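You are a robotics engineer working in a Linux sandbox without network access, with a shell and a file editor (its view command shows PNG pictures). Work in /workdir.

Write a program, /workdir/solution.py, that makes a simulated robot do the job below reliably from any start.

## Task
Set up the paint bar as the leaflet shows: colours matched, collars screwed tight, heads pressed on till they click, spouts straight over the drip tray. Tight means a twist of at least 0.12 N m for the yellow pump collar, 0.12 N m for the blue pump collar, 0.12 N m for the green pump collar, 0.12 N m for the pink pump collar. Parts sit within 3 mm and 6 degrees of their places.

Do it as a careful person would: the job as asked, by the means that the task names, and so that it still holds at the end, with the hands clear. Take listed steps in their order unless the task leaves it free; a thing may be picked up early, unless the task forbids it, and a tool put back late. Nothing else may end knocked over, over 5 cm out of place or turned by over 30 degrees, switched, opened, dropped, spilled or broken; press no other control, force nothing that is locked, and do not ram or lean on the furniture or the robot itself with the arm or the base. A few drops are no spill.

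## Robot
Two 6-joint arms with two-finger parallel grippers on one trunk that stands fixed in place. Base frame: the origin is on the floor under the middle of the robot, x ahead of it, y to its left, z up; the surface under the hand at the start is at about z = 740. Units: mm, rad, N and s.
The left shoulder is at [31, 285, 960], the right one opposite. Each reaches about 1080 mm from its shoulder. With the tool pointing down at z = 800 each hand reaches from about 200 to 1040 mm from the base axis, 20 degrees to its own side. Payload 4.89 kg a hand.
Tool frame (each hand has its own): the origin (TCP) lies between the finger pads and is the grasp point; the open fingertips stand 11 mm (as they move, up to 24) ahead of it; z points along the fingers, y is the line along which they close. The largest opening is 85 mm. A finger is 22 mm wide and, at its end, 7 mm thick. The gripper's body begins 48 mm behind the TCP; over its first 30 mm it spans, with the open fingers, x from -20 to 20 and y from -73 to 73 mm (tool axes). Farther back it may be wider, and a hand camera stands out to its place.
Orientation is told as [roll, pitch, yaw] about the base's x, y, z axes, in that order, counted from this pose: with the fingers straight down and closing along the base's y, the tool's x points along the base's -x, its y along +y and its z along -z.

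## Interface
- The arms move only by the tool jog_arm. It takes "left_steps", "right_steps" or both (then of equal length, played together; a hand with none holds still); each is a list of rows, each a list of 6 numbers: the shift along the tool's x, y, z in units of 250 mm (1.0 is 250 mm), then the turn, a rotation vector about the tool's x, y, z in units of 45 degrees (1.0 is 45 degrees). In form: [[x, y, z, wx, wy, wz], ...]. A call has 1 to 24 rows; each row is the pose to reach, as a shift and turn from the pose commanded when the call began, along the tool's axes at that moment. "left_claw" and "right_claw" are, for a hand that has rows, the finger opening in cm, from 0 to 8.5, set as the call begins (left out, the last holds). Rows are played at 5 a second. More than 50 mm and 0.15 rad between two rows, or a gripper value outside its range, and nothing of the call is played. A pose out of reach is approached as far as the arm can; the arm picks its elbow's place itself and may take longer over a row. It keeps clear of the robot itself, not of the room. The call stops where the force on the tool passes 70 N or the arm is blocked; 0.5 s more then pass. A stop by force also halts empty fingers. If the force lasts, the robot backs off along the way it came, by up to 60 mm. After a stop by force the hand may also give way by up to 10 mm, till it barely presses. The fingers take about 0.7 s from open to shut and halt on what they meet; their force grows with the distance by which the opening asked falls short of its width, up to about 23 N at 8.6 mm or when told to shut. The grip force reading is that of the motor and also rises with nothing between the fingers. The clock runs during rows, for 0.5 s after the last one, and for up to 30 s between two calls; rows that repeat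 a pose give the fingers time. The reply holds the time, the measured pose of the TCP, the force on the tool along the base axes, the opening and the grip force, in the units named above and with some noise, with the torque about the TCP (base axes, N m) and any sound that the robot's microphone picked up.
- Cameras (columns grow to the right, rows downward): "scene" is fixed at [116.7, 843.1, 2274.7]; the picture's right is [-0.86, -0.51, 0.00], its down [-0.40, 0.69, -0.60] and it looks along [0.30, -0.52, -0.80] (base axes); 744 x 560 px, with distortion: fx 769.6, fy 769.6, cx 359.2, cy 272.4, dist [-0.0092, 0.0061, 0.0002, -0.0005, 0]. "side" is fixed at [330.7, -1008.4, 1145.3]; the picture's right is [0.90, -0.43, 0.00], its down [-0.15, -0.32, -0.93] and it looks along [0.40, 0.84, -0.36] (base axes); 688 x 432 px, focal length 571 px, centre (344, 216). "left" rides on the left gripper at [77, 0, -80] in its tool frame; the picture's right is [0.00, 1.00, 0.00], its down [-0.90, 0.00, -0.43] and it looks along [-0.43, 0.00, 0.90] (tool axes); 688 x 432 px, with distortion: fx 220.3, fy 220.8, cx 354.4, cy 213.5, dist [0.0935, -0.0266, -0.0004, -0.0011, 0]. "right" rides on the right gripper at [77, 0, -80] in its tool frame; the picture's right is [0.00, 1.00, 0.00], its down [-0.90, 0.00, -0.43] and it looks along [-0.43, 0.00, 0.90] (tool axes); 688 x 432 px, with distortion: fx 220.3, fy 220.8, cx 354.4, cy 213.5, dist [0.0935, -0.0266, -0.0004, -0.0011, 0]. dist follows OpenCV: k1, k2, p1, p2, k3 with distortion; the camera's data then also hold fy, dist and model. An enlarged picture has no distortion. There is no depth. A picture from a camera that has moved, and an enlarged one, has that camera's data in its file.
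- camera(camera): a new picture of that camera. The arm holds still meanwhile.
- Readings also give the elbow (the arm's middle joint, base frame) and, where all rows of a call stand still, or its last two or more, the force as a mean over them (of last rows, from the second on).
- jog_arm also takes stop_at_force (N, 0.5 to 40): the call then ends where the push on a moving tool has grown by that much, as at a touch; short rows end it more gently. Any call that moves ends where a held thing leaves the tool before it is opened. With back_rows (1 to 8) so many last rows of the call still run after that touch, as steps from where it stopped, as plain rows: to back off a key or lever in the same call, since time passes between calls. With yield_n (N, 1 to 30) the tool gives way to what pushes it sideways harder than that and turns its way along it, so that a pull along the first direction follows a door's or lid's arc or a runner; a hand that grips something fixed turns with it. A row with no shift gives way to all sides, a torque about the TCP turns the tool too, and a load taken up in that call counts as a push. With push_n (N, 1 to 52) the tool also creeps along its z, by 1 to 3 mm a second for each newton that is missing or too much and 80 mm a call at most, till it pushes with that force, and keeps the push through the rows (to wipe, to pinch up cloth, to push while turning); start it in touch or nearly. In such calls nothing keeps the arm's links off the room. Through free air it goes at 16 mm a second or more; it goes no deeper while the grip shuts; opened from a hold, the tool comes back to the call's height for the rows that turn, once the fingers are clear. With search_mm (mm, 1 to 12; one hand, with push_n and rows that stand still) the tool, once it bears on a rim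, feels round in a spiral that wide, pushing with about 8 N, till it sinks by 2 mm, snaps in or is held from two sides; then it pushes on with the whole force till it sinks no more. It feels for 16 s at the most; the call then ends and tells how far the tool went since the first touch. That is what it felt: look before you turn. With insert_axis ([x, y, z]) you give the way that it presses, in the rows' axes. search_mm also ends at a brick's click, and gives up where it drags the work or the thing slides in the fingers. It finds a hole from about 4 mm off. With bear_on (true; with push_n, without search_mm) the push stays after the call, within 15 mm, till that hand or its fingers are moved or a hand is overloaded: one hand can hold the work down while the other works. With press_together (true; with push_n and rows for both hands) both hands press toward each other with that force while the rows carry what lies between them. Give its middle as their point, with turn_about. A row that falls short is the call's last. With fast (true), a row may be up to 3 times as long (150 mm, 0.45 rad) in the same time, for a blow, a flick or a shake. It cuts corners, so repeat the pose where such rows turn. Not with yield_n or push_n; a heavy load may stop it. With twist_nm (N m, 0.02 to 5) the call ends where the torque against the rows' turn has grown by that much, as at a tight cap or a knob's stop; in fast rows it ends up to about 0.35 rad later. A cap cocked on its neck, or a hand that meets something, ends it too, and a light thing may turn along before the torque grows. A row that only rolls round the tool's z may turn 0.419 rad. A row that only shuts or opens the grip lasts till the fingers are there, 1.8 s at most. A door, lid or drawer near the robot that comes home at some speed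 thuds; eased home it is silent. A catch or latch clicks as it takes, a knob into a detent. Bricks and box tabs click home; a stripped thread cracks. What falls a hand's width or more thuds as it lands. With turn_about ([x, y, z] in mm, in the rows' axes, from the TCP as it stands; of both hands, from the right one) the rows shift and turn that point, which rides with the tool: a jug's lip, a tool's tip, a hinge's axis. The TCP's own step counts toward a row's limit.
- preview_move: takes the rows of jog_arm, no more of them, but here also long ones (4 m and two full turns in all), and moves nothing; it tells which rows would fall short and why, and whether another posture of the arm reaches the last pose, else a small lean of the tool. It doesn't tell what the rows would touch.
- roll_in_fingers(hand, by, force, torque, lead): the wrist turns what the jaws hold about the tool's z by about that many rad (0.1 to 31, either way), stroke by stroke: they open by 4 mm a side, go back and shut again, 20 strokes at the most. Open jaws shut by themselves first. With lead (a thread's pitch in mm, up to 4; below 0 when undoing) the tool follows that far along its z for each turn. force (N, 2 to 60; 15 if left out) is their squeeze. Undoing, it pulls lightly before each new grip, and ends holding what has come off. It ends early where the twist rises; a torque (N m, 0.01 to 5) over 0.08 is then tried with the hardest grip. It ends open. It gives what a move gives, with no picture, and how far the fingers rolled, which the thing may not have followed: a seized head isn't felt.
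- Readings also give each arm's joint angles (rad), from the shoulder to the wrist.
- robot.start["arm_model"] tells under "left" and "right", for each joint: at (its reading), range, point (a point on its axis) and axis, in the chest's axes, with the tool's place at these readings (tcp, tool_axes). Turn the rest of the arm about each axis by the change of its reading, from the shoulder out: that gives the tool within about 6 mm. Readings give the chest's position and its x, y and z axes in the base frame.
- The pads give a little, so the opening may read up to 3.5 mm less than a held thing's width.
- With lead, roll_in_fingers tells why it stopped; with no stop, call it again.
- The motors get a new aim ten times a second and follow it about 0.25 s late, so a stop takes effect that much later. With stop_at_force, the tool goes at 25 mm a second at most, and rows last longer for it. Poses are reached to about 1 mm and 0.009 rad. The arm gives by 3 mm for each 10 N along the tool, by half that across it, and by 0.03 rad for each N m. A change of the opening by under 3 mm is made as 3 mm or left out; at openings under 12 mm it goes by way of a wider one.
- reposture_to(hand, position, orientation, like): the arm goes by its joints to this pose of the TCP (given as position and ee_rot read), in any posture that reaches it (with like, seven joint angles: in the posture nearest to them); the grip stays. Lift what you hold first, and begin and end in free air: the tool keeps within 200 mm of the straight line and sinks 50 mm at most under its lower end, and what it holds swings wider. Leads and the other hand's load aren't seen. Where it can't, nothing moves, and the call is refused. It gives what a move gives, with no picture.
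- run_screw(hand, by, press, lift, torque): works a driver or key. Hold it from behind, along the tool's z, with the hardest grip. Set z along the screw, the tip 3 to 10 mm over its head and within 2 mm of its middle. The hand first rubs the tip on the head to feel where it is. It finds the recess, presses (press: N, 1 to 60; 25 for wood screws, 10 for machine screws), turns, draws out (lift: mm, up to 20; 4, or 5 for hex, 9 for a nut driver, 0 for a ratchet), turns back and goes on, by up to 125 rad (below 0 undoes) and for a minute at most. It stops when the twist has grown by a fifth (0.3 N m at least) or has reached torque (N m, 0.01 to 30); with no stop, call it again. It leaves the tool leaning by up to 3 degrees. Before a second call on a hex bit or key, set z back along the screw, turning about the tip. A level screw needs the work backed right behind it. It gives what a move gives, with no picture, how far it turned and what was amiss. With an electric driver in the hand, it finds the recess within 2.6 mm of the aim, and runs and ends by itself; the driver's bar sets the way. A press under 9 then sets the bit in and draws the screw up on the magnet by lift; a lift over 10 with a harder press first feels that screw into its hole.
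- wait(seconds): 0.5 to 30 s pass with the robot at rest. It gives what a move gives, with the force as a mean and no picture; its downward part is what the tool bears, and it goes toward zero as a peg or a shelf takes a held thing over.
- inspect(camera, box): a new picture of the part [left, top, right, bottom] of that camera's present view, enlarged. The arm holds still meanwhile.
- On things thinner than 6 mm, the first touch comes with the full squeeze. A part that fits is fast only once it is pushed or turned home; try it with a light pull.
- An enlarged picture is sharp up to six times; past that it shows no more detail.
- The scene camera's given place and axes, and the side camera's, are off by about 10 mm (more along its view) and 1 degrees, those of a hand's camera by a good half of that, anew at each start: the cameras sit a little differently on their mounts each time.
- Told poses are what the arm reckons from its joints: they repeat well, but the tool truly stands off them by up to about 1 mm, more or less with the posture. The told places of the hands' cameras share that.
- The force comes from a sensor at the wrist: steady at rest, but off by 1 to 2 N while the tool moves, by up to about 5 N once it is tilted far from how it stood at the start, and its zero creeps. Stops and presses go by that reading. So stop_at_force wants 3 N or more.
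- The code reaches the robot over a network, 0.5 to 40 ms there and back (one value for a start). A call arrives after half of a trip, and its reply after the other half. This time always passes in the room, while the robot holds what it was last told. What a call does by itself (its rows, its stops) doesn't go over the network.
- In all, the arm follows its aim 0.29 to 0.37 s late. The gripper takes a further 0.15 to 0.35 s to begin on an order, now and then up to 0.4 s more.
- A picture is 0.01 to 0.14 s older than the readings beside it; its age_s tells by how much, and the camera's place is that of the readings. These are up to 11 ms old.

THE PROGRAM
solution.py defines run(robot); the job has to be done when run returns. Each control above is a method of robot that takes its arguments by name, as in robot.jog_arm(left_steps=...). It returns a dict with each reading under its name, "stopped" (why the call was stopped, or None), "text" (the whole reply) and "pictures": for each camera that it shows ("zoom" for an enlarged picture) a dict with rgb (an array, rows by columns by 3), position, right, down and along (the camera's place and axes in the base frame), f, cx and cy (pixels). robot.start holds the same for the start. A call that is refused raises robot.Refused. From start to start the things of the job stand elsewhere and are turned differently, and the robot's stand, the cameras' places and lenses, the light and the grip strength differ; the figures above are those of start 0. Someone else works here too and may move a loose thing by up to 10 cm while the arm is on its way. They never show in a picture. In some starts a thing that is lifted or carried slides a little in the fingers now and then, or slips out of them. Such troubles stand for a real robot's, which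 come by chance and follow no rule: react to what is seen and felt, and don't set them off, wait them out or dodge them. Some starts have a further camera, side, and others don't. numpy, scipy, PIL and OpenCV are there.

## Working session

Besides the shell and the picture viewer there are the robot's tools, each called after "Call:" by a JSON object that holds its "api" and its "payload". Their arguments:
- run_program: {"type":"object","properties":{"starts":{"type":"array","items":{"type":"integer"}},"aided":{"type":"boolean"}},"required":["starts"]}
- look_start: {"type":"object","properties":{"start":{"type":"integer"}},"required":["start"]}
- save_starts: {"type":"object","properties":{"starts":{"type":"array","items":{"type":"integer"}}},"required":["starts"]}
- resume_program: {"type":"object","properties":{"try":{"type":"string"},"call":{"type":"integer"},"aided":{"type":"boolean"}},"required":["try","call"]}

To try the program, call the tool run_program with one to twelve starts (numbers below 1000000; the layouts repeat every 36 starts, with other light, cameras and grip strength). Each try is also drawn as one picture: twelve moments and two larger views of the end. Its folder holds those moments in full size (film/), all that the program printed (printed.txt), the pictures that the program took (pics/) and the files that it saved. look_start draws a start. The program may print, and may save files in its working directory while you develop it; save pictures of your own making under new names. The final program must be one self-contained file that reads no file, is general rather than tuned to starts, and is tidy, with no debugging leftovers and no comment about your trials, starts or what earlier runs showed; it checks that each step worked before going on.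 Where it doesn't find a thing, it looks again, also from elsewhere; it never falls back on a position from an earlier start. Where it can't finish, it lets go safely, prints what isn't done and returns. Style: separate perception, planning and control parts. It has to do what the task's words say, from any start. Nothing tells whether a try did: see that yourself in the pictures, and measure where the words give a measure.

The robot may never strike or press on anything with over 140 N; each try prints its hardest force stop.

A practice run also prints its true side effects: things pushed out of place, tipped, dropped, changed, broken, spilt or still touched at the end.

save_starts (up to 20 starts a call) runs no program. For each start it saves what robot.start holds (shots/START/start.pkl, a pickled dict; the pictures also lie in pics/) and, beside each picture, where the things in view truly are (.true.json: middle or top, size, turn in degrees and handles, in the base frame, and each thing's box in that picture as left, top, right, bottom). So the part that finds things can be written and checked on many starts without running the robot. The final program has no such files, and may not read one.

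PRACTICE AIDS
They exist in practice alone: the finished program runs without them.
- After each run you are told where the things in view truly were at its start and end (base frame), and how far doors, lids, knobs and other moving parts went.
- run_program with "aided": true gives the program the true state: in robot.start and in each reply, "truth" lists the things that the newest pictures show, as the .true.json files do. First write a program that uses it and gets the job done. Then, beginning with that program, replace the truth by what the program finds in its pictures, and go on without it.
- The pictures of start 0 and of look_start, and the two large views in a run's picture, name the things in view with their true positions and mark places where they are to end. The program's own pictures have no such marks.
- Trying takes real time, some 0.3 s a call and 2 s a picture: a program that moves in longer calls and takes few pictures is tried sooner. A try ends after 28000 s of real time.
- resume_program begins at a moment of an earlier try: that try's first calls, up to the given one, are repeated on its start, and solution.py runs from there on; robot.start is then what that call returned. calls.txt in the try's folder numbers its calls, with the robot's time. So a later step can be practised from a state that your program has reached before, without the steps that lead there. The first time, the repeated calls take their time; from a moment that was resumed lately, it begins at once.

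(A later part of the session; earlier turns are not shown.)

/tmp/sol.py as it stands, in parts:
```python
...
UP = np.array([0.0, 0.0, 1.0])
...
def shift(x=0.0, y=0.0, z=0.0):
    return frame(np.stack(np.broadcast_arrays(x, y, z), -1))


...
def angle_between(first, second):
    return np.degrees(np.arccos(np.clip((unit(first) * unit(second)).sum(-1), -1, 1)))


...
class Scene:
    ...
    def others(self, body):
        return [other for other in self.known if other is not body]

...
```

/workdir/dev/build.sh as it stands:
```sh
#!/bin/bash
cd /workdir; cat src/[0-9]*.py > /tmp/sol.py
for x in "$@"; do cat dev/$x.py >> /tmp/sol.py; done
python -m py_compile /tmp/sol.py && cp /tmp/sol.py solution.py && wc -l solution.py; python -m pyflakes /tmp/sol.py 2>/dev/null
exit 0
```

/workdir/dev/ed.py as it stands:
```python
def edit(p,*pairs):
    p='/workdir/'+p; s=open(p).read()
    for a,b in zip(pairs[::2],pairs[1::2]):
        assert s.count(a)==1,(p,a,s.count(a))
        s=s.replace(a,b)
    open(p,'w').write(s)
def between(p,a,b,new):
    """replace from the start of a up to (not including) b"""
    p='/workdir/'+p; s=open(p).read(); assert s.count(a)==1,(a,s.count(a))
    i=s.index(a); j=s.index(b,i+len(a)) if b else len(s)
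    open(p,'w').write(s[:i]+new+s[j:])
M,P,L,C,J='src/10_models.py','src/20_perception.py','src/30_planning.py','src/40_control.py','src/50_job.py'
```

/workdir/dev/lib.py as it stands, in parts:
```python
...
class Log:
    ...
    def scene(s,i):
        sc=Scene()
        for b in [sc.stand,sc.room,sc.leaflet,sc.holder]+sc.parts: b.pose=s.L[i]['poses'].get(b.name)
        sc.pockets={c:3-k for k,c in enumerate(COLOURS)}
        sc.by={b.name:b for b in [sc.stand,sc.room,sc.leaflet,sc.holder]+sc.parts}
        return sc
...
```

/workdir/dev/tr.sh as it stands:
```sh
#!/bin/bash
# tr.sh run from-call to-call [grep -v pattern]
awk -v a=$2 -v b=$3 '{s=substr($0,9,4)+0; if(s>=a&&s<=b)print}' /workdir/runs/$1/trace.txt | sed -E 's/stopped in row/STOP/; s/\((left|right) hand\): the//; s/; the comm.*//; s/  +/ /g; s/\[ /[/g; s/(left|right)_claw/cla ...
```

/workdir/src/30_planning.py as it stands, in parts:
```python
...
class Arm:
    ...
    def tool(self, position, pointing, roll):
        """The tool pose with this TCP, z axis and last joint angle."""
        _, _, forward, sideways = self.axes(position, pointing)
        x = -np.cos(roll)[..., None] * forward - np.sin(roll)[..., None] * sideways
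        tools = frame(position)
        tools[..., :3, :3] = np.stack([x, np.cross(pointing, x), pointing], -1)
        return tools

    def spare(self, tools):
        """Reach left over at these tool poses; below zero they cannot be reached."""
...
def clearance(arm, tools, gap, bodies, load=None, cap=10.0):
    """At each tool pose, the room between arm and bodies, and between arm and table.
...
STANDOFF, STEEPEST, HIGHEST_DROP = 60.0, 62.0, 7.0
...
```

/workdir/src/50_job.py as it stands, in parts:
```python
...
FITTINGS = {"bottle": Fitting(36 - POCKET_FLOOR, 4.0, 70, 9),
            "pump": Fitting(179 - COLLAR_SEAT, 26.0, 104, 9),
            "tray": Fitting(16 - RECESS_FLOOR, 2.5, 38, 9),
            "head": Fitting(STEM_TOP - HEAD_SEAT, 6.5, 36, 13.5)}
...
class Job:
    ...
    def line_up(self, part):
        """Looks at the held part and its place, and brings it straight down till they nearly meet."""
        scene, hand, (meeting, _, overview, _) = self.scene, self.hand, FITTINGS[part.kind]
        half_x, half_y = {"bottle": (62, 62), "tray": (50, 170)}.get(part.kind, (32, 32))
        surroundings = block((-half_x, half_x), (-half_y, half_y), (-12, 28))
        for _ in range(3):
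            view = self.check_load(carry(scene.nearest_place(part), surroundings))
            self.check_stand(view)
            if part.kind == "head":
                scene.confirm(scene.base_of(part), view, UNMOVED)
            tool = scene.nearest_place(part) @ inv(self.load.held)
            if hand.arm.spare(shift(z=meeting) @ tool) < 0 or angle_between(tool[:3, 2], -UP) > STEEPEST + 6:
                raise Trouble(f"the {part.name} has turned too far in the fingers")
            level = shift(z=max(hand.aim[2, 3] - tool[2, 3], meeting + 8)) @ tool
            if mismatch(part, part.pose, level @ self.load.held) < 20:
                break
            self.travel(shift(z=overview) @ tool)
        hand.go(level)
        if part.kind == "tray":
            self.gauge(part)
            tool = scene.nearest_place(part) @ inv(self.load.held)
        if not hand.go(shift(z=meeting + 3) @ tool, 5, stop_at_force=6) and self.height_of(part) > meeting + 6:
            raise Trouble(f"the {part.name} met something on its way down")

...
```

```bash
cd /workdir && python - <<'EOF'
exec(open('dev/ed.py').read())
edit(J,'''scene, hand, (meeting, _, overview, _) = self.scene, self.hand, FITTINGS[part.kind]''','''scene, hand, (meeting, entered, overview, _) = self.scene, self.hand, FITTINGS[part.kind]''',
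'''            if hand.arm.spare(shift(z=meeting) @ tool) < 0 or angle_between(tool[:3, 2], -UP) > STEEPEST + 6:
''','''            room = np.min(clearance(hand.arm, shift(z=[entered]) @ tool, hand.gap, scene.others(part)))
            if room < -3 or hand.arm.spare(shift(z=meeting) @ tool) < 0:
''')
EOF
dev/build.sh hook
```

```text
2209 solution.py
```

Call:
{"api": "run_program", "payload": {"starts": [25,37,42,45,47,48], "aided": true}}

```text
start 25: the program ran to its end; ended at 828 s after 436 calls; force stops 0; side effects: none; picture: runs/019_start25/film.png
truly, at the start (base frame, mm): drip tray middle [790.0, 327.0, 750.0], turned 1.0 degrees; square yellow bottle middle [951.0, 455.0, 789.0], turned -75.0 degrees; square blue bottle middle [784.0, 433.0, 789.0], turned 136.0 degrees; square green bottle middle [779.0, 599.0, 789.0], turned 124.0 degrees; square pink bottle middle [928.0, 125.0, 789.0], turned -35.0 degrees; yellow pump collar middle [745.0, -462.0, 756.0], turned -102.0 degrees; yellow pump head middle [576.0, -38.0, 750.0], turned 40.0 degrees; blue pump collar middle [997.0, -265.0, 756.0], turned -137.0 degrees; blue pump head middle [691.0, -390.0, 750.0], turned -150.0 degrees; green pump collar middle [677.0, -237.0, 756.0], turned -1.0 degrees; green pump head middle [673.0, 86.0, 750.0], turned 175.0 degrees; pink pump collar middle [680.0, -25.0, 756.0], turned 122.0 degrees; pink pump head middle [797.0, -337.0, 750.0], turned -36.0 degrees; paint bar stand middle [809.0, 110.0, 758.0], turned -90.0 degrees
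truly, at the end (base frame, mm): drip tray middle [773.0, 110.0, 759.0], turned 90.0 degrees; square yellow bottle middle [842.0, 227.0, 797.0], turned -90.0 degrees; square blue bottle middle [841.0, 150.0, 797.0], turned 90.0 degrees; square green bottle middle [841.0, 71.0, 797.0], turned -1.0 degrees; square pink bottle middle [842.0, -6.0, 797.0], turned 0.0 degrees; yellow pump collar middle [842.0, 227.0, 818.0], turned -25.0 degrees; yellow pump head middle [818.0, 227.0, 872.0], turned -90.0 degrees; blue pump collar middle [841.0, 150.0, 818.0], turned -60.0 degrees; blue pump head middle [817.0, 150.0, 872.0], turned -90.0 degrees; green pump collar middle [841.0, 71.0, 818.0], turned -86.0 degrees; green pump head middle [818.0, 71.0, 872.0], turned -90.0 degrees; pink pump collar middle [842.0, -6.0, 818.0], turned -63.0 degrees; pink pump head middle [818.0, -6.0, 872.0], turned -91.0 degrees
[63s #31] the green bottle did not come along
[138s #74] the yellow bottle did not come along
[525s #268] something has moved at the blue pump
[828s #436] The paint bar is set up.
wall 671 cpu 44 views 80

start 37: the program ran to its end; ended at 863 s after 445 calls; force stops 0; side effects: none; picture: runs/019_start37/film.png
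truly, at the start (base frame, mm): drip tray middle [734.0, 251.0, 750.0], turned 14.0 degrees; square yellow bottle middle [588.0, 417.0, 789.0], turned -117.0 degrees; square blue bottle middle [677.0, 423.0, 789.0], turned -33.0 degrees; square green bottle middle [708.0, 516.0, 789.0], turned 23.0 degrees; square pink bottle middle [965.0, 363.0, 789.0], turned 78.0 degrees; yellow pump collar middle [938.0, -492.0, 756.0], turned -118.0 degrees; yellow pump head middle [664.0, -524.0, 750.0], turned -105.0 degrees; blue pump collar middle [784.0, -484.0, 756.0], turned 167.0 degrees; blue pump head middle [645.0, -432.0, 750.0], turned -163.0 degrees; green pump collar middle [627.0, -238.0, 756.0], turned -120.0 degrees; green pump head middle [901.0, -89.0, 750.0], turned 51.0 degrees; pink pump collar middle [937.0, -257.0, 756.0], turned 83.0 degrees; pink pump head middle [661.0, -332.0, 750.0], turned -141.0 degrees; paint bar stand middle [759.0, 10.0, 758.0], turned -90.0 degrees
truly, at the end (base frame, mm): drip tray middle [723.0, 10.0, 759.0], turned -90.0 degrees; square yellow bottle middle [791.0, 127.0, 797.0], turned -179.0 degrees; square blue bottle middle [791.0, 49.0, 797.0], turned -90.0 degrees; square green bottle middle [791.0, -29.0, 797.0], turned 0.0 degrees; square pink bottle middle [791.0, -107.0, 797.0], turned 89.0 degrees; yellow pump collar middle [791.0, 127.0, 818.0], turned -81.0 degrees; yellow pump head middle [767.0, 126.0, 872.0], turned -90.0 degrees; blue pump collar middle [791.0, 49.0, 818.0], turned -56.0 degrees; blue pump head middle [768.0, 49.0, 872.0], turned -90.0 degrees; green pump collar middle [791.0, -29.0, 818.0], turned 152.0 degrees; green pump head middle [767.0, -29.0, 872.0], turned -90.0 degrees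; pink pump collar middle [791.0, -107.0, 818.0], turned -163.0 degrees; pink pump head middle [767.0, -107.0, 872.0], turned -90.0 degrees
[863s #445] The paint bar is set up.
wall 704 cpu 60 views 79

start 42: the program ran to its end; ended at 869 s after 462 calls; force stops 0; side effects: none; picture: runs/019_start42/film.png
truly, at the start (base frame, mm): drip tray middle [937.0, 173.0, 750.0], turned -4.0 degrees; square yellow bottle middle [713.0, 205.0, 789.0], turned -47.0 degrees; square blue bottle middle [740.0, 304.0, 789.0], turned -57.0 degrees; square green bottle middle [559.0, 266.0, 789.0], turned 109.0 degrees; square pink bottle middle [900.0, 369.0, 789.0], turned -76.0 degrees; yellow pump collar middle [934.0, -446.0, 756.0], turned 55.0 degrees; yellow pump head middle [542.0, -303.0, 750.0], turned 179.0 degrees; blue pump collar middle [913.0, -186.0, 756.0], turned 93.0 degrees; blue pump head middle [718.0, -643.0, 750.0], turned -49.0 degrees; green pump collar middle [801.0, -610.0, 756.0], turned 58.0 degrees; green pump head middle [627.0, -44.0, 750.0], turned -120.0 degrees; pink pump collar middle [747.0, -316.0, 756.0], turned -174.0 degrees; pink pump head middle [550.0, -203.0, 750.0], turned 159.0 degrees; pump holder middle [852.0, -472.0, 780.0], turned -102.0 degrees
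truly, at the end (base frame, mm): drip tray middle [722.0, -90.0, 759.0], turned 90.0 degrees; square yellow bottle middle [791.0, 27.0, 797.0], turned -90.0 degrees; square blue bottle middle [792.0, -51.0, 797.0], turned -90.0 degrees; square green bottle middle [791.0, -129.0, 797.0], turned 90.0 degrees; square pink bottle middle [791.0, -207.0, 797.0], turned -90.0 degrees; yellow pump collar middle [791.0, 27.0, 818.0], turned -70.0 degrees; yellow pump head middle [767.0, 27.0, 872.0], turned -90.0 degrees; blue pump collar middle [792.0, -51.0, 818.0], turned -85.0 degrees; blue pump head middle [768.0, -51.0, 872.0], turned -90.0 degrees; green pump collar middle [791.0, -129.0, 818.0], turned 91.0 degrees; green pump head middle [767.0, -129.0, 872.0], turned -90.0 degrees; pink pump collar middle [791.0, -207.0, 818.0], turned -15.0 degrees; pink pump head middle [767.0, -207.0, 872.0], turned -90.0 degrees
[543s #278] something has moved at the green pump
[736s #382] the fingers missed the pink head
[869s #462] The paint bar is set up.
wall 733 cpu 66 views 83

start 45: the program ran to its end; ended at 1050 s after 655 calls; force stops 0; side effects: none; picture: runs/019_start45/film.png
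truly, at the start (base frame, mm): drip tray middle [768.0, 341.0, 750.0], turned -1.0 degrees; square yellow bottle middle [675.0, 432.0, 789.0], turned 148.0 degrees; square blue bottle middle [467.0, 510.0, 789.0], turned 39.0 degrees; square green bottle middle [922.0, 452.0, 789.0], turned -35.0 degrees; square pink bottle middle [767.0, 568.0, 789.0], turned 162.0 degrees; yellow pump collar middle [709.0, -143.0, 756.0], turned -100.0 degrees; yellow pump head middle [521.0, -55.0, 750.0], turned 41.0 degrees; blue pump collar middle [793.0, 208.0, 756.0], turned 75.0 degrees; blue pump head middle [783.0, -420.0, 750.0], turned 176.0 degrees; green pump collar middle [701.0, -404.0, 756.0], turned -140.0 degrees; green pump head middle [803.0, -38.0, 750.0], turned -158.0 degrees; pink pump collar middle [672.0, -90.0, 756.0], turned 112.0 degrees; pink pump head middle [652.0, -327.0, 750.0], turned 16.0 degrees; pump holder middle [749.0, -225.0, 780.0], turned -90.0 degrees; paint bar stand middle [659.0, 110.0, 758.0], turned -90.0 degrees
truly, at the end (base frame, mm): drip tray middle [520.0, 460.0, 750.0], turned 30.0 degrees; square yellow bottle middle [692.0, 227.0, 797.0], turned 90.0 degrees; square blue bottle middle [692.0, 149.0, 797.0], turned 0.0 degrees; square green bottle middle [692.0, 71.0, 797.0], turned -90.0 degrees; square pink bottle middle [691.0, -7.0, 797.0], turned 90.0 degrees; yellow pump collar middle [692.0, 227.0, 818.0], turned 17.0 degrees; yellow pump head middle [668.0, 227.0, 872.0], turned -90.0 degrees; blue pump collar middle [692.0, 149.0, 818.0], turned -112.0 degrees; blue pump head middle [668.0, 149.0, 872.0], turned -90.0 degrees; green pump collar middle [692.0, 71.0, 818.0], turned 35.0 degrees; green pump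 head middle [668.0, 71.0, 872.0], turned -90.0 degrees; pink pump collar middle [691.0, -7.0, 818.0], turned -81.0 degrees; pink pump head middle [667.0, -7.0, 872.0], turned -90.0 degrees
[387s #210] the blue pump is not seen at its place
[556s #304] something has moved at the tray
[560s #306] something has moved at the tray
[605s #343] the tray does not go in
[671s #392] the tray does not go in
[737s #441] the tray does not go in
[802s #490] the tray does not go in
[866s #539] the tray does not go in
[1050s #655] Not done: tray
wall 907 cpu 72 views 118

start 47: the program ran to its end; ended at 885 s after 449 calls; force stops 0; side effects: none; picture: runs/019_start47/film.png
truly, at the start (base frame, mm): drip tray middle [547.0, 312.0, 750.0], turned -2.0 degrees; square yellow bottle middle [764.0, 321.0, 789.0], turned -110.0 degrees; square blue bottle middle [830.0, 403.0, 789.0], turned -78.0 degrees; square green bottle middle [604.0, 502.0, 789.0], turned -15.0 degrees; square pink bottle middle [533.0, 144.0, 789.0], turned 4.0 degrees; yellow pump collar middle [797.0, 26.0, 756.0], turned -118.0 degrees; yellow pump head middle [467.0, -131.0, 750.0], turned -99.0 degrees; blue pump collar middle [589.0, -447.0, 756.0], turned 13.0 degrees; blue pump head middle [458.0, -217.0, 750.0], turned -95.0 degrees; green pump collar middle [813.0, -181.0, 756.0], turned -20.0 degrees; green pump head middle [641.0, -299.0, 750.0], turned 17.0 degrees; pink pump collar middle [698.0, -318.0, 756.0], turned -143.0 degrees; pink pump head middle [870.0, -367.0, 750.0], turned 57.0 degrees; pump holder middle [749.0, -275.0, 780.0], turned -90.0 degrees; paint bar stand middle [659.0, 60.0, 758.0], turned -90.0 degrees
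truly, at the end (base frame, mm): drip tray middle [623.0, 60.0, 759.0], turned -90.0 degrees; square yellow bottle middle [691.0, 177.0, 797.0], turned -89.0 degrees; square blue bottle middle [691.0, 99.0, 797.0], turned -89.0 degrees; square green bottle middle [691.0, 21.0, 797.0], turned -91.0 degrees; square pink bottle middle [691.0, -57.0, 797.0], turned 0.0 degrees; yellow pump collar middle [691.0, 177.0, 818.0], turned 131.0 degrees; yellow pump head middle [667.0, 177.0, 872.0], turned -90.0 degrees; blue pump collar middle [691.0, 99.0, 818.0], turned -38.0 degrees; blue pump head middle [667.0, 99.0, 872.0], turned -90.0 degrees; green pump collar middle [691.0, 21.0, 818.0], turned -87.0 degrees; green pump head middle [668.0, 21.0, 872.0], turned -90.0 degrees; pink pump collar middle [691.0, -57.0, 818.0], turned -58.0 degrees; pink pump head middle [668.0, -57.0, 872.0], turned -90.0 degrees
[168s #85] something has moved at the yellow pump
[433s #210] something has moved at the green pump
[580s #282] something has moved at the pink pump
[884s #449] The paint bar is set up.
wall 727 cpu 77 views 82

start 48: the program ran to its end; ended at 795 s after 431 calls; force stops 0; side effects: none; picture: runs/019_start48/film.png
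truly, at the start (base frame, mm): drip tray middle [803.0, 347.0, 750.0], turned 87.0 degrees; square yellow bottle middle [697.0, 483.0, 789.0], turned -87.0 degrees; square blue bottle middle [609.0, 567.0, 789.0], turned -36.0 degrees; square green bottle middle [471.0, 387.0, 789.0], turned -34.0 degrees; square pink bottle middle [480.0, 180.0, 789.0], turned -162.0 degrees; yellow pump collar middle [851.0, 37.0, 756.0], turned 43.0 degrees; yellow pump head middle [469.0, -347.0, 750.0], turned -158.0 degrees; blue pump collar middle [668.0, -289.0, 756.0], turned 151.0 degrees; blue pump head middle [869.0, -268.0, 750.0], turned 113.0 degrees; green pump collar middle [803.0, -4.0, 755.0], turned 4.0 degrees; green pump head middle [516.0, 78.0, 750.0], turned -95.0 degrees; pink pump collar middle [546.0, -226.0, 756.0], turned -102.0 degrees; pink pump head middle [533.0, -80.0, 750.0], turned -2.0 degrees; pump holder middle [736.0, -228.0, 780.0], turned -74.0 degrees; paint bar stand middle [659.0, 110.0, 758.0], turned -90.0 degrees
truly, at the end (base frame, mm): drip tray middle [622.0, 109.0, 759.0], turned 90.0 degrees; square yellow bottle middle [691.0, 227.0, 797.0], turned -90.0 degrees; square blue bottle middle [691.0, 149.0, 797.0], turned -90.0 degrees; square green bottle middle [691.0, 70.0, 797.0], turned -90.0 degrees; square pink bottle middle [691.0, -7.0, 797.0], turned -180.0 degrees; yellow pump collar middle [691.0, 227.0, 818.0], turned -73.0 degrees; yellow pump head middle [667.0, 227.0, 872.0], turned -90.0 degrees; blue pump collar middle [691.0, 149.0, 818.0], turned -113.0 degrees; blue pump head middle [667.0, 149.0, 872.0], turned -90.0 degrees; green pump collar middle [691.0, 70.0, 818.0], turned 154.0 degrees; green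 pump head middle [667.0, 70.0, 872.0], turned -90.0 degrees; pink pump collar middle [691.0, -7.0, 818.0], turned -111.0 degrees; pink pump head middle [667.0, -7.0, 872.0], turned -90.0 degrees
[494s #256] something has moved at the blue pump
[795s #431] The paint bar is set up.
wall 684 cpu 49 views 77
```

```bash
cd /workdir; W=230 dev/tr.sh 019_start45 302 345 'view|seating|look_for' | sed 's/| hardest.*//; s/hardest.*//' | cut -c1-190
```

```text
 552.8 #302 confirm tray 0.94 q=0.94 [768.2 340. 740.3]/[0. -0.1 88.7] est-true [0.2 -1. 0.3] true [768.0, 341.0, 750.0] yaw -1.0 tilt 0
 552.8 #302 locate tray False q=0.94 [768.2 340. 740.3]/[0. -0.1 88.7] est-true [0.2 -1. 0.3] true [768.0, 341.0, 750.0] yaw -1.0 tilt 0
 556.3 #303 > l 13 {claw: 2.45} [767.4, 318.5, 832.4] [0.2 -0.1 -1.3] F [0.8, -0.2, -0.2] Tz 0.0 gap 24.9 
 556.3 #304 confirm tray 0.91 q=0.91 [766.7 341.3 740.4]/[0. -0.1 88.4] est-true [-1.3 0.3 0.4] true [768.0, 341.0, 750.0] yaw -1.0 tilt 0
 556.3 #304 locate tray False q=0.92 [766.7 341.3 740.4]/[0. -0.1 88.4] est-true [-1.3 0.3 0.4] true [768.0, 341.0, 750.0] yaw -1.0 tilt 0
 556.3 #304 confirm stand 0.68 q=0.68 [654.6 111.5 739.2]/[0. 0.1 -1. ] est-true [-4.4 1.5 -0.8] true [659.0, 110.0, 758.0] yaw -90.0 tilt 0
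 556.3 #304 PRINT something has moved at the tray
 556.3 #304 seat tray <left w2/24 c3.9 place-lean 0 exit [0. 0. 49.] goal [618.5 112.1 748. ]>
 556.3 #304 pick tray <left w2/24 c3.9 place-lean 0 exit [0. 0. 49.] goal [618.5 112.1 748. ]>
 560.0 #305 > l 13 {claw: 8.5} [767.5, 365.8, 940.8] [-0.2 -0.1 88.4] F [1.0, 0.2, -0.3] Tz -0.02 gap 85.1 
 560.0 #306 confirm tray 0.88 q=0.88 [767.6 339.6 740.4]/[0. -0.1 88.6] est-true [-0.4 -1.4 0.4] true [768.0, 341.0, 750.0] yaw -1.0 tilt 0
 560.0 #306 locate tray True q=0.94 [767.4 339.6 740.4]/[0.1 -0.1 88.6] est-true [-0.6 -1.4 0.4] true [768.0, 341.0, 750.0] yaw -1.0 tilt 0
 560.0 #306 confirm stand 0.76 q=0.76 [657.7 109.3 739.2]/[0. 0.1 -0.1] est-true [-1.2 -0.7 -0.8] true [659.0, 110.0, 758.0] yaw -90.0 tilt 0
 560.0 #306 PRINT something has moved at the tray
 560.0 #306 seat tray <left w2/24 c3.9 place-lean 0 exit [0. 0. 49.] goal [621.6 109.4 747.9]>
 560.0 #306 pick tray <left w2/24 c3.9 place-lean 0 exit [0. 0. 49.] goal [621.6 109.4 747.9]>
 561.5 #307 > l 2 {claw: 8.5} [767.7, 364.9, 939.5] [0.2 0.1 88.8] F [1.0, 0.3, -0.1] Tz -0.01 gap 85.1 
 561.5 #308 confirm tray 0.94 q=0.94 [767.8 339.6 740.5]/[0.1 -0.1 88.7] est-true [-0.2 -1.4 0.5] true [768.0, 341.0, 750.0] yaw -1.0 tilt 0
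 561.5 #308 locate tray False q=0.94 [767.8 339.6 740.5]/[0.1 -0.1 88.7] est-true [-0.2 -1.4 0.5] true [768.0, 341.0, 750.0] yaw -1.0 tilt 0
 564.9 #309 > l 13 {claw: 2.45} [767.1, 318.7, 833.4] [0.3 -0.2 -1.4] F [1.1, -0.2, -0.2] Tz 0.0 gap 24.0 
 564.9 #310 confirm tray 0.90 q=0.90 [767. 341. 740.6]/[0.1 -0.1 88.5] est-true [-1. -0. 0.6] true [768.0, 341.0, 750.0] yaw -1.0 tilt 0
 564.9 #310 locate tray False q=0.90 [767. 341. 740.6]/[0.1 -0.1 88.5] est-true [-1. -0. 0.6] true [768.0, 341.0, 750.0] yaw -1.0 tilt 0
 565.9 #311 > l 1 [767.4, 318.1, 813.7] [0. 0.2 -1.3] F [0.5, -0.9, 0.5] Tz 0.01 gap 24.0 
 568.3 #312 > l 9 {saf: 6} [767.4, 318.2, 773.4] [0. 0.2 -1.3] F [0.5, 0.7, 0.5] Tz 0.01 gap 24.0 
 569.5 #313 > l 1 {claw: 0.0} [767.5, 318.2, 773.5] [0. 0.2 -1.3] F [0.6, 0.4, 0.7] Tz 0.0 gap 2.9 
 571.1 #314 > l 5 [766.9, 318.3, 822.6] [-0.1 0.2 -1.3] F [-0.1, 0.2, -1.8] Tz -0.01 gap 2.9 
 575.7 #315 > l 20 [599.3, 108.8, 878.7] [0.2 0.2 -90. ] F [1.3, -0.1, -0.4] Tz -0.03 gap 2.9 
 576.7 #316 > l 2 [600.2, 109.7, 817.7] [0.2 0.2 -90. ] F [0.8, 0.3, -0.8] Tz 0.02 gap 2.9 
 576.7 #316 insert tray
 576.7 #316 line_up tray
 576.7 #317 confirm stand 0.62 q=0.62 [659.1 111.7 739.4]/[0. 0.1 -0.1] est-true [0.1 1.7 -0.6] true [659.0, 110.0, 758.0] yaw -90.0 tilt 0
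 577.8 #318 > l 1 [601.3, 111.5, 817.7] [0.2 0.2 -90. ] F [1.0, -0.1, -0.4] Tz 0.01 gap 2.9 
 578.5 #319 > l 1 [591.5, 111.3, 807.1] [0. 0.2 -90. ] F [0.7, -0.4, -1.6] Tz 0.01 gap 2.9 
 581.0 #320 > l 11 {saf: 4.5} [591.5, 111.2, 789.4] [0. 0.1 -90. ] F [0.9, -0.1, 0.0] Tz 0.04 gap 2.9 STOP 10 force
 581.8 #321 > l 1 [601.9, 111.9, 797.5] [-0.3 0.6 -90.5] F [0.6, -0.4, -1.7] Tz -0.01 gap 2.9 
 582.7 #322 > l 2 {saf: 6} [601.7, 112.0, 792.7] [-0.4 0.6 -90. ] F [0.8, 0.7, -0.9] Tz 0.01 gap 2.9 
 584.2 #323 > l 5 {saf: 4.5} [602.1, 111.2, 786.0] [-0.3 1. -90. ] F [0.8, -0.8, 0.7] Tz 0.03 gap 2.9 STOP 5 force
 585.3 #324 > l 4 {saf: 9} [602.0, 111.3, 786.0] [-0.3 0.7 -89.9] F [0.3, 0.0, 1.1] Tz 0.01 gap 2.9 STOP 3 force
 586.3 #325 > l 2 [601.5, 111.5, 819.9] [-0.1 0.3 -89.9] F [0.4, 0.6, -1.7] Tz -0.01 gap 2.9 
 586.3 #325 line_up tray
 586.3 #326 confirm stand 0.67 q=0.67 [659.4 111.6 739.3]/[0. 0.2 -0.1] est-true [0.4 1.6 -0.7] true [659.0, 110.0, 758.0] yaw -90.0 tilt 0
 587.4 #327 > l 1 [601.6, 111.6, 820.4] [-0.1 0.3 -90.4] F [1.4, -0.1, -1.6] Tz 0.0 gap 2.9 
 588.2 #328 > l 1 [592.1, 112.1, 807.3] [-0.1 0.3 -90.4] F [1.4, -0.6, -1.3] Tz 0.0 gap 2.9 
 590.7 #329 > l 11 {saf: 4.5} [592.0, 111.6, 789.5] [-0.1 -0.3 -90.4] F [-0.1, 0.0, 1.8] Tz -0.03 gap 2.9 STOP 10 force
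 591.5 #330 > l 1 [601.9, 111.6, 797.0] [-0.1 0.6 -89.9] F [0.7, -0.1, -0.8] Tz 0.0 gap 2.9 
 592.3 #331 > l 1 {saf: 6} [601.7, 111.5, 792.4] [-0.1 0.6 -89.9] F [0.0, -0.3, -0.5] Tz -0.01 gap 2.9 
 593.7 #332 > l 5 {saf: 4.5} [601.8, 111.8, 785.9] [-0.1 0.9 -89.9] F [1.1, 0.1, 1.3] Tz -0.01 gap 2.9 STOP 5 force
 594.9 #333 > l 4 {saf: 9} [601.8, 111.8, 785.9] [0. 0.9 -89.9] F [1.3, 0.2, 1.5] Tz 0.0 gap 2.9 STOP 3 force
 595.9 #334 > l 2 [602.0, 111.9, 819.3] [-0.5 0.6 -89.9] F [0.4, -0.1, -1.7] Tz -0.01 gap 2.9 
 595.9 #334 line_up tray
 595.9 #335 confirm stand 0.68 q=0.68 [659.4 111.6 739.5]/[-0. 0.2 -0.1] est-true [0.5 1.6 -0.5] true [659.0, 110.0, 758.0] yaw -90.0 tilt 0
 597.0 #336 > l 1 [601.7, 111.4, 819.9] [-0.6 -0.2 -90.1] F [1.1, 0.0, -0.2] Tz -0.02 gap 2.9 
 597.7 #337 > l 1 [592.2, 111.4, 808.0] [-0.2 0. -90.1] F [0.9, 0.7, -0.9] Tz -0.02 gap 2.9 
 600.3 #338 > l 11 {saf: 4.5} [592.2, 111.7, 789.5] [-0.2 -0.4 -90.1] F [0.9, 0.4, 0.8] Tz 0.05 gap 2.9 STOP 10 force
 601.1 #339 > l 1 [602.5, 111.1, 797.3] [-0.3 0.6 -90.1] F [1.3, 0.2, -1.4] Tz -0.01 gap 2.9 
 601.9 #340 > l 1 {saf: 6} [601.6, 110.9, 792.0] [-0.3 0.6 -90.1] F [-0.1, -0.4, -0.4] Tz -0.01 gap 2.9 
 603.3 #341 > l 5 {saf: 4.5} [602.3, 111.4, 785.8] [-0.2 0.9 -90.1] F [1.8, 0.1, -0.8] Tz -0.02 gap 2.9 STOP 5 force
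 604.3 #342 > l 4 {saf: 9} [601.7, 111.5, 785.9] [-0.2 0.7 -90.2] F [0.2, -0.4, 1.0] Tz -0.06 gap 2.9 STOP 3 force
 605.4 #343 > l 2 [601.8, 111.4, 820.0] [-0.3 0.7 -90.2] F [0.4, 0.6, -1.1] Tz -0.01 gap 2.9 
 605.4 #343 PRINT the tray does not go in
 605.4 #343 recover tray
 605.4 #343 put_aside
 606.2 #344 > l 1 [601.8, 111.4, 820.3] [-0.3 0.7 -90.2] F [1.2, 0.6, -0.8] Tz -0.02 gap 2.9 
 606.2 #344 lay_down [520. 460. 740.]/[0. 0. 120.]
 610.9 #345 > l 20 [537.7, 412.6, 937.7] [-0.2 0.5 18.6] F [1.0, -0.2, -1.0] Tz -0.01 gap 2.9 
```

```bash
cd /workdir && for s in 25 37 42 47 48; do echo "== $s"; grep -A14 "line_up tray" runs/019_start$s/trace.txt | grep -E "4.5|push_n|confirm stand" | sed 's/| hardest.*//; s/hardest.*//; s/  */ /g' | cut -c1-150; done; for s in 25 37 42 45 47 48; do grep -h "confirm tray" runs/019_start$s/trace.txt | tail -1 | sed 's/  */ /g'| cut -c1-150; done;  W=200 dev/tr.sh 019_start25 28 36 'view|seating|look_for' | cut -c1-250;  W=200 dev/tr.sh 019_start42 376 392 'view|seating|look_for'
```

```text
== 25
 637.2 #325 confirm stand 0.70 q=0.70 [809.5 109.6 740. ]/[-0. 0.1 -0.1] est-true [ 0.5 -0.4 0. ] true [809.0, 110.0, 758.0] yaw -90.0 tilt 0
 641.7 #328 > l 11 {'stop_at_force': 4.5} [742.1, 110.3, 792.4] [ 0. -0.1 90. ] F [0.2, 0.4, 0.6] Tz 0.04 gap 2.7 stopped in row 9 (left hand): the fo
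 645.6 #331 > l 5 {'stop_at_force': 4.5} [751.7, 109.4, 785.3] [ 0. 0. 90.] F [0.3, 0.6, -0.1] Tz 0.02 gap 2.7 stopped in row 5 (left hand): the force
 652.0 #335 confirm stand 0.79 q=0.79 [809.3 110.4 740.2]/[-0. 0.1 -0.1] est-true [0.4 0.4 0.2] true [809.0, 110.0, 758.0] yaw -90.0 tilt 0
== 37
 665.5 #335 confirm stand 0.67 q=0.68 [759.2 10. 740. ]/[-0.1 0.1 -0.2] est-true [ 0.3 0.1 -0. ] true [759.0, 10.0, 758.0] yaw -90.0 tilt 0
 670.2 #338 > l 11 {'stop_at_force': 4.5} [692.1, 9.8, 789.7] [ -0.2 -0.2 -90. ] F [-0.1, 1.3, 0.7] Tz 0.02 gap 2.8 stopped in row 10 (left hand): the
 673.9 #341 > l 5 {'stop_at_force': 4.5} [701.3, 10.1, 782.7] [ -0.2 -0.1 -90.4] F [0.1, 0.3, 0.0] Tz 0.03 gap 2.8 stopped in row 5 (left hand): the f
 679.9 #345 confirm stand 0.75 q=0.75 [758.4 10.5 740. ]/[-0.1 0. -0. ] est-true [-0.6 0.5 0. ] true [759.0, 10.0, 758.0] yaw -90.0 tilt 0
== 42
 667.4 #342 confirm stand 0.80 q=0.80 [758.6 -88.6 739.9]/[-0.2 0. 0.1] est-true [-0.4 1.5 -0.1] true [759.0, -90.0, 758.0] yaw -90.0 tilt 0
 672.1 #345 > l 11 {'stop_at_force': 4.5} [691.5, -114.2, 788.0] [-0.2 -0.2 90. ] F [-0.5, 0.5, 3.7] Tz 0.02 gap 2.8 stopped in row 11 (left hand): th
 675.1 #348 > l 5 {'stop_at_force': 4.5} [700.6, -113.6, 788.1] [ 0.3 -0.1 90. ] F [-0.3, 0.2, 1.5] Tz -0.03 gap 2.8 stopped in row 4 (left hand): the
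 678.3 #349 > l 3 {'push_n': 9, 'search_mm': 3.0} [701.1, -113.6, 781.0] [-0.5 1.7 90.2] F [0.3, 0.2, 2.5] Tz -0.04 gap 2.8 the left tool went since t
 684.5 #352 > l 13 {'left_claw': 8.5} [747.5, -89.7, 939.9] [-0.2 0.1 0.2] F [-0.2, 0.5, 1.0] Tz -0.03 gap 85.2 
 684.5 #353 view 58 zoom 2.1
== 47
 696.7 #339 confirm stand 0.75 q=0.75 [658.3 59.1 740.1]/[-0.1 -0.1 -0.1] est-true [-0.7 -0.9 0.1] true [659.0, 60.0, 758.0] yaw -90.0 tilt 0
 701.4 #342 > l 11 {'stop_at_force': 4.5} [590.8, 59.2, 789.0] [ 0.3 0.3 -90.2] F [0.2, -0.6, -0.4] Tz 0.0 gap 2.8 stopped in row 10 (left hand): the 
 704.5 #345 > l 5 {'stop_at_force': 4.5} [600.5, 59.1, 788.9] [ -0.1 0.2 -89.8] F [-0.6, -0.3, -0.1] Tz 0.01 gap 2.8 stopped in row 4 (left hand): the
 710.9 #346 > l 3 {'push_n': 9, 'search_mm': 3.0} [601.3, 60.6, 781.8] [ 0.2 1.4 -89.8] F [-0.2, 0.1, 1.2] Tz -0.01 gap 2.8 the left tool went since t
== 48
 600.1 #312 confirm stand 0.71 q=0.71 [658.4 109.6 740.5]/[ 0.3 -0.1 0.1] est-true [-0.6 -0.5 0.5] true [659.0, 110.0, 758.0] yaw -90.0 tilt 0
 604.6 #315 > l 11 {'stop_at_force': 4.5} [590.7, 109.1, 788.8] [-0.2 -0.1 90.3] F [0.1, -0.2, 0.7] Tz -0.02 gap 2.9 stopped in row 11 (left hand): th
 607.9 #318 > l 5 {'stop_at_force': 4.5} [600.7, 108.9, 785.1] [-0.2 0.2 89.8] F [0.0, -1.0, 0.5] Tz 0.02 gap 2.9 stopped in row 5 (left hand): the fo
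 610.3 #321 confirm stand 0.72 q=0.72 [658.5 109.5 740.8]/[ 0.3 -0.2 0.1] est-true [-0.5 -0.6 0.8] true [659.0, 110.0, 758.0] yaw -90.0 tilt 0
 614.9 #324 > l 11 {'stop_at_force': 4.5} [590.4, 108.6, 788.7] [-0.2 -0.4 89.9] F [-0.3, 0.1, 0.8] Tz 0.02 gap 2.9 stopped in row 11 (left hand): the
 617.9 #327 > l 5 {'stop_at_force': 4.5} [600.6, 108.8, 788.5] [ 0. 0. 90.3] F [-0.6, -0.2, 0.4] Tz 0.01 gap 2.9 stopped in row 4 (left hand): the for
 621.3 #328 > l 3 {'push_n': 9, 'search_mm': 4.5} [600.8, 108.7, 781.4] [-0.2 0. 89.7] F [0.2, 0.2, 0.0] Tz 0.05 gap 3.2 the left tool went since the 
 652.0 #335 confirm tray 0.94 q=0.94 [772.9 109.8 749.7]/[ -0.4 0. 179.8] est-true [-0.1 -0.2 0.7] true [773.0, 110.0, 759.0] yaw 90.0 tilt 0
 679.9 #345 confirm tray 0.94 q=0.94 [722. 10.1 749.7]/[ 0. -0.1 -0.3] est-true [-1. 0.1 0.7] true [723.0, 10.0, 759.0] yaw -90.0 tilt 0
 684.5 #353 confirm tray 0.94 q=0.94 [722.8 -87.1 749.7]/[-1.5 -0.7 -0.1] est-true [0.6 3.1 0.7] true [722.0, -90.0, 759.0] yaw 90.0 tilt 0
 824.2 #506 confirm tray 0.93 q=0.93 [518.3 459.5 740.1]/[ 0. 0. 119.7] est-true [-0.7 0.5 0.1] true [519.0, 459.0, 750.0] yaw 30.0 tilt 0
 716.8 #350 confirm tray 0.94 q=0.94 [622.1 59.3 750. ]/[ 1. -0.4 0.3] est-true [-1. -0.8 1. ] true [623.0, 60.0, 759.0] yaw -90.0 tilt 0
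 627.2 #332 confirm tray 0.94 q=0.94 [621.8 109.2 750.1]/[ 0.2 -0.5 -0.1] est-true [-0.3 0.2 1.1] true [622.0, 109.0, 759.0] yaw 90.0 tilt 0
 56.8 # 28 > l 1 [779.5, 598.7, 853.8] [0.1 -0.1 33.1] F [0.1, 0.3, -0.3] Tz 0.02 gap 66.3 
 59.1 # 29 > l 8 {saf: 6} [780.2, 598.0, 814.5] [0.1 -0.2 33.1] F [0.0, 0.1, -0.3] Tz 0.02 gap 66.3 
 61.1 # 30 > l 1 {claw: 0.0} [780.1, 598.1, 814.5] [0.2 -0.2 33.1] F [-0.2, 0.3, 2.7] Tz 0.03 gap 45.9 
 62.7 # 31 > l 5 [780.1, 598.5, 863.2] [0.2 0.1 33.1] F [-0.2, -0.3, -1.6] Tz -0.01 gap 35.7 STOP 5 held thing left the tool
 62.7 # 31 PRINT the green bottle did not come along
 62.7 # 31 recover green bottle
 62.7 # 31 withdraw
 64.2 # 32 > l 1 {claw: 4.7700000000000005} [780.0, 598.4, 863.4] [0.2 0.2 33.1] F [-0.1, 0.1, -0.6] Tz -0.01 gap 47.6 
 65.6 # 33 > l 3 [780.0, 598.5, 923.1] [0.2 0.1 33.1] F [0.1, 0.4, -0.7] Tz -0.02 gap 47.6 
 67.5 # 34 > l 6 {claw: 8.5} [746.3, 597.9, 979.6] [0.2 -14.8 -0.1] F [0.2, 0.0, -0.5] Tz -0.01 gap 85.3 
 70.7 # 36 > l 12 {claw: 8.5} [774.0, 630.8, 980.2] [0.3 -14.8 -79.9] F [0.0, 0.3, -0.8] Tz 0.01 gap 85.3 
 726.1 #376 > r 3 [752.9, -52.6, 953.9] [0.1 -0.2 -0.2] F [-0.1, -0.1, -0.8] Tz -0.02 gap 14.9 
 726.1 #377 confirm stand 0.74 q=0.74 [758.8 -91.1 740.2]/[0. 0.1 -0.1] est-true [-0.1 -1.1 0.2] true [759.0, -90.0, 758.0] yaw -90.0 tilt 0
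 726.1 #377 confirm blue head 0.58 q=0.43 [791.7 -52.6 862.2]/[0.9 -1.1 179.7] est-true [0.3 -1.6 0.6] true [768.0, -51.0, 872.0] yaw -90.0 tilt 1
 726.1 #377 seat pink head <right w24/42 c0.4 place-lean 0 exit [0. 0. 49.] goal [791. -208.2 861.6]>
 726.1 #377 pick pink head <right w24/42 c0.4 place-lean 0 exit [0. 0. 49.] goal [791. -208.2 861.6]>
 730.3 #378 > r 16 {claw: 4.2} [541.6, -225.7, 827.8] [0.1 0.2 -110.6] F [0.1, 0.0, -0.2] Tz 0.0 gap 41.9 
 730.3 #379 confirm pink head 0.84 q=0.84 [541.5 -225.3 740.1]/[0. -0. 68.9] est-true [-0. -0.4 0.3] true [550.0, -203.0, 750.0] yaw 159.0 tilt 0
 731.3 #380 > r 1 [541.2, -225.7, 806.4] [0.1 -0.2 -111. ] F [0.2, 0.0, -0.3] Tz 0.0 gap 41.9 
 733.5 #381 > r 8 {saf: 6} [541.6, -225.7, 767.1] [0.2 -0.3 -111. ] F [0.1, 0.1, -0.5] Tz 0.02 gap 41.9 
 735.6 #382 > r 1 {claw: 0.0} [541.7, -225.9, 767.2] [-0.1 0. -111. ] F [-0.1, 0.1, -0.3] Tz 0.01 gap 0.0 
 735.6 #382 PRINT the fingers missed the pink head
 735.6 #382 recover pink head
 735.6 #382 withdraw
 736.8 #383 > r 1 {claw: 2.5} [541.7, -225.9, 767.2] [-0.1 0. -111. ] F [0.0, 0.2, -0.5] Tz 0.01 gap 24.8 
 738.1 #384 > r 3 [541.4, -225.9, 826.4] [-0.1 0. -111. ] F [-0.1, 0.1, -0.5] Tz -0.02 gap 24.8 
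 741.9 #385 > r 16 {claw: 8.5} [507.8, -224.8, 979.3] [-0.3 -15. -0.1] F [-0.1, 0.2, -0.8] Tz -0.02 gap 85.2 
 745.3 #387 > r 13 {claw: 8.5} [536.2, -257.6, 980.3] [0.1 -15. 79.8] F [0.2, 0.3, 0.0] Tz 0.03 gap 85.2 
 745.3 #388 confirm holder 0.51 q=0.51 [853.2 -471.1 740. ]/[-0. 0.1 168.7] est-true [1.2 1. 0. ] true [852.0, -472.0, 780.0] yaw -102.0 tilt 0
 745.3 #388 locate pink head True q=0.80 [553.8 -161.6 739.9]/[0. -0. 68.] est-true [-0.4 -0.8 0.1] true [563.0, -139.0, 750.0] yaw 157.0 tilt 0
 745.3 #388 seat yellow head <right w24/42 c0.4 place-lean 0 exit [0. 0. 49.] goal [791.2 25.8 861.8]>
 745.3 #388 pick yellow head <right w24/42 c0.4 place-lean 0 exit [0. 0. 49.] goal [791.2 25.8 861.8]>
 751.0 #389 > r 20 {claw: 4.2} [540.2, -312.0, 860.1] [2.5 2.2 -53.6] F [-0.2, -0.1, -0.3] Tz 0.0 gap 42.5 
 752.8 #390 > r 6 {claw: 4.2} [540.7, -328.0, 826.4] [-0.1 -0.3 -91.2] F [-0.1, 0.0, -0.1] Tz 0.01 gap 42.5 
 752.8 #391 confirm yellow head 0.86 q=0.86 [541.3 -327.8 740. ]/[0. 0. 88.5] est-true [-0.1 -1.3 0.2] true [542.0, -303.0, 750.0] yaw 179.0 tilt 0
 752.8 #391 confirm holder 0.72 q=0.72 [854.4 -475.7 740. ]/[0. 0.1 168.3] est-true [2.4 -3.6 -0. ] true [852.0, -472.0, 780.0] yaw -102.0 tilt 0
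 753.8 #392 > r 1 [541.7, -327.8, 806.8] [0. -0.1 -91.5] F [0.5, 0.4, -0.4] Tz 0.0 gap 42.5 
```

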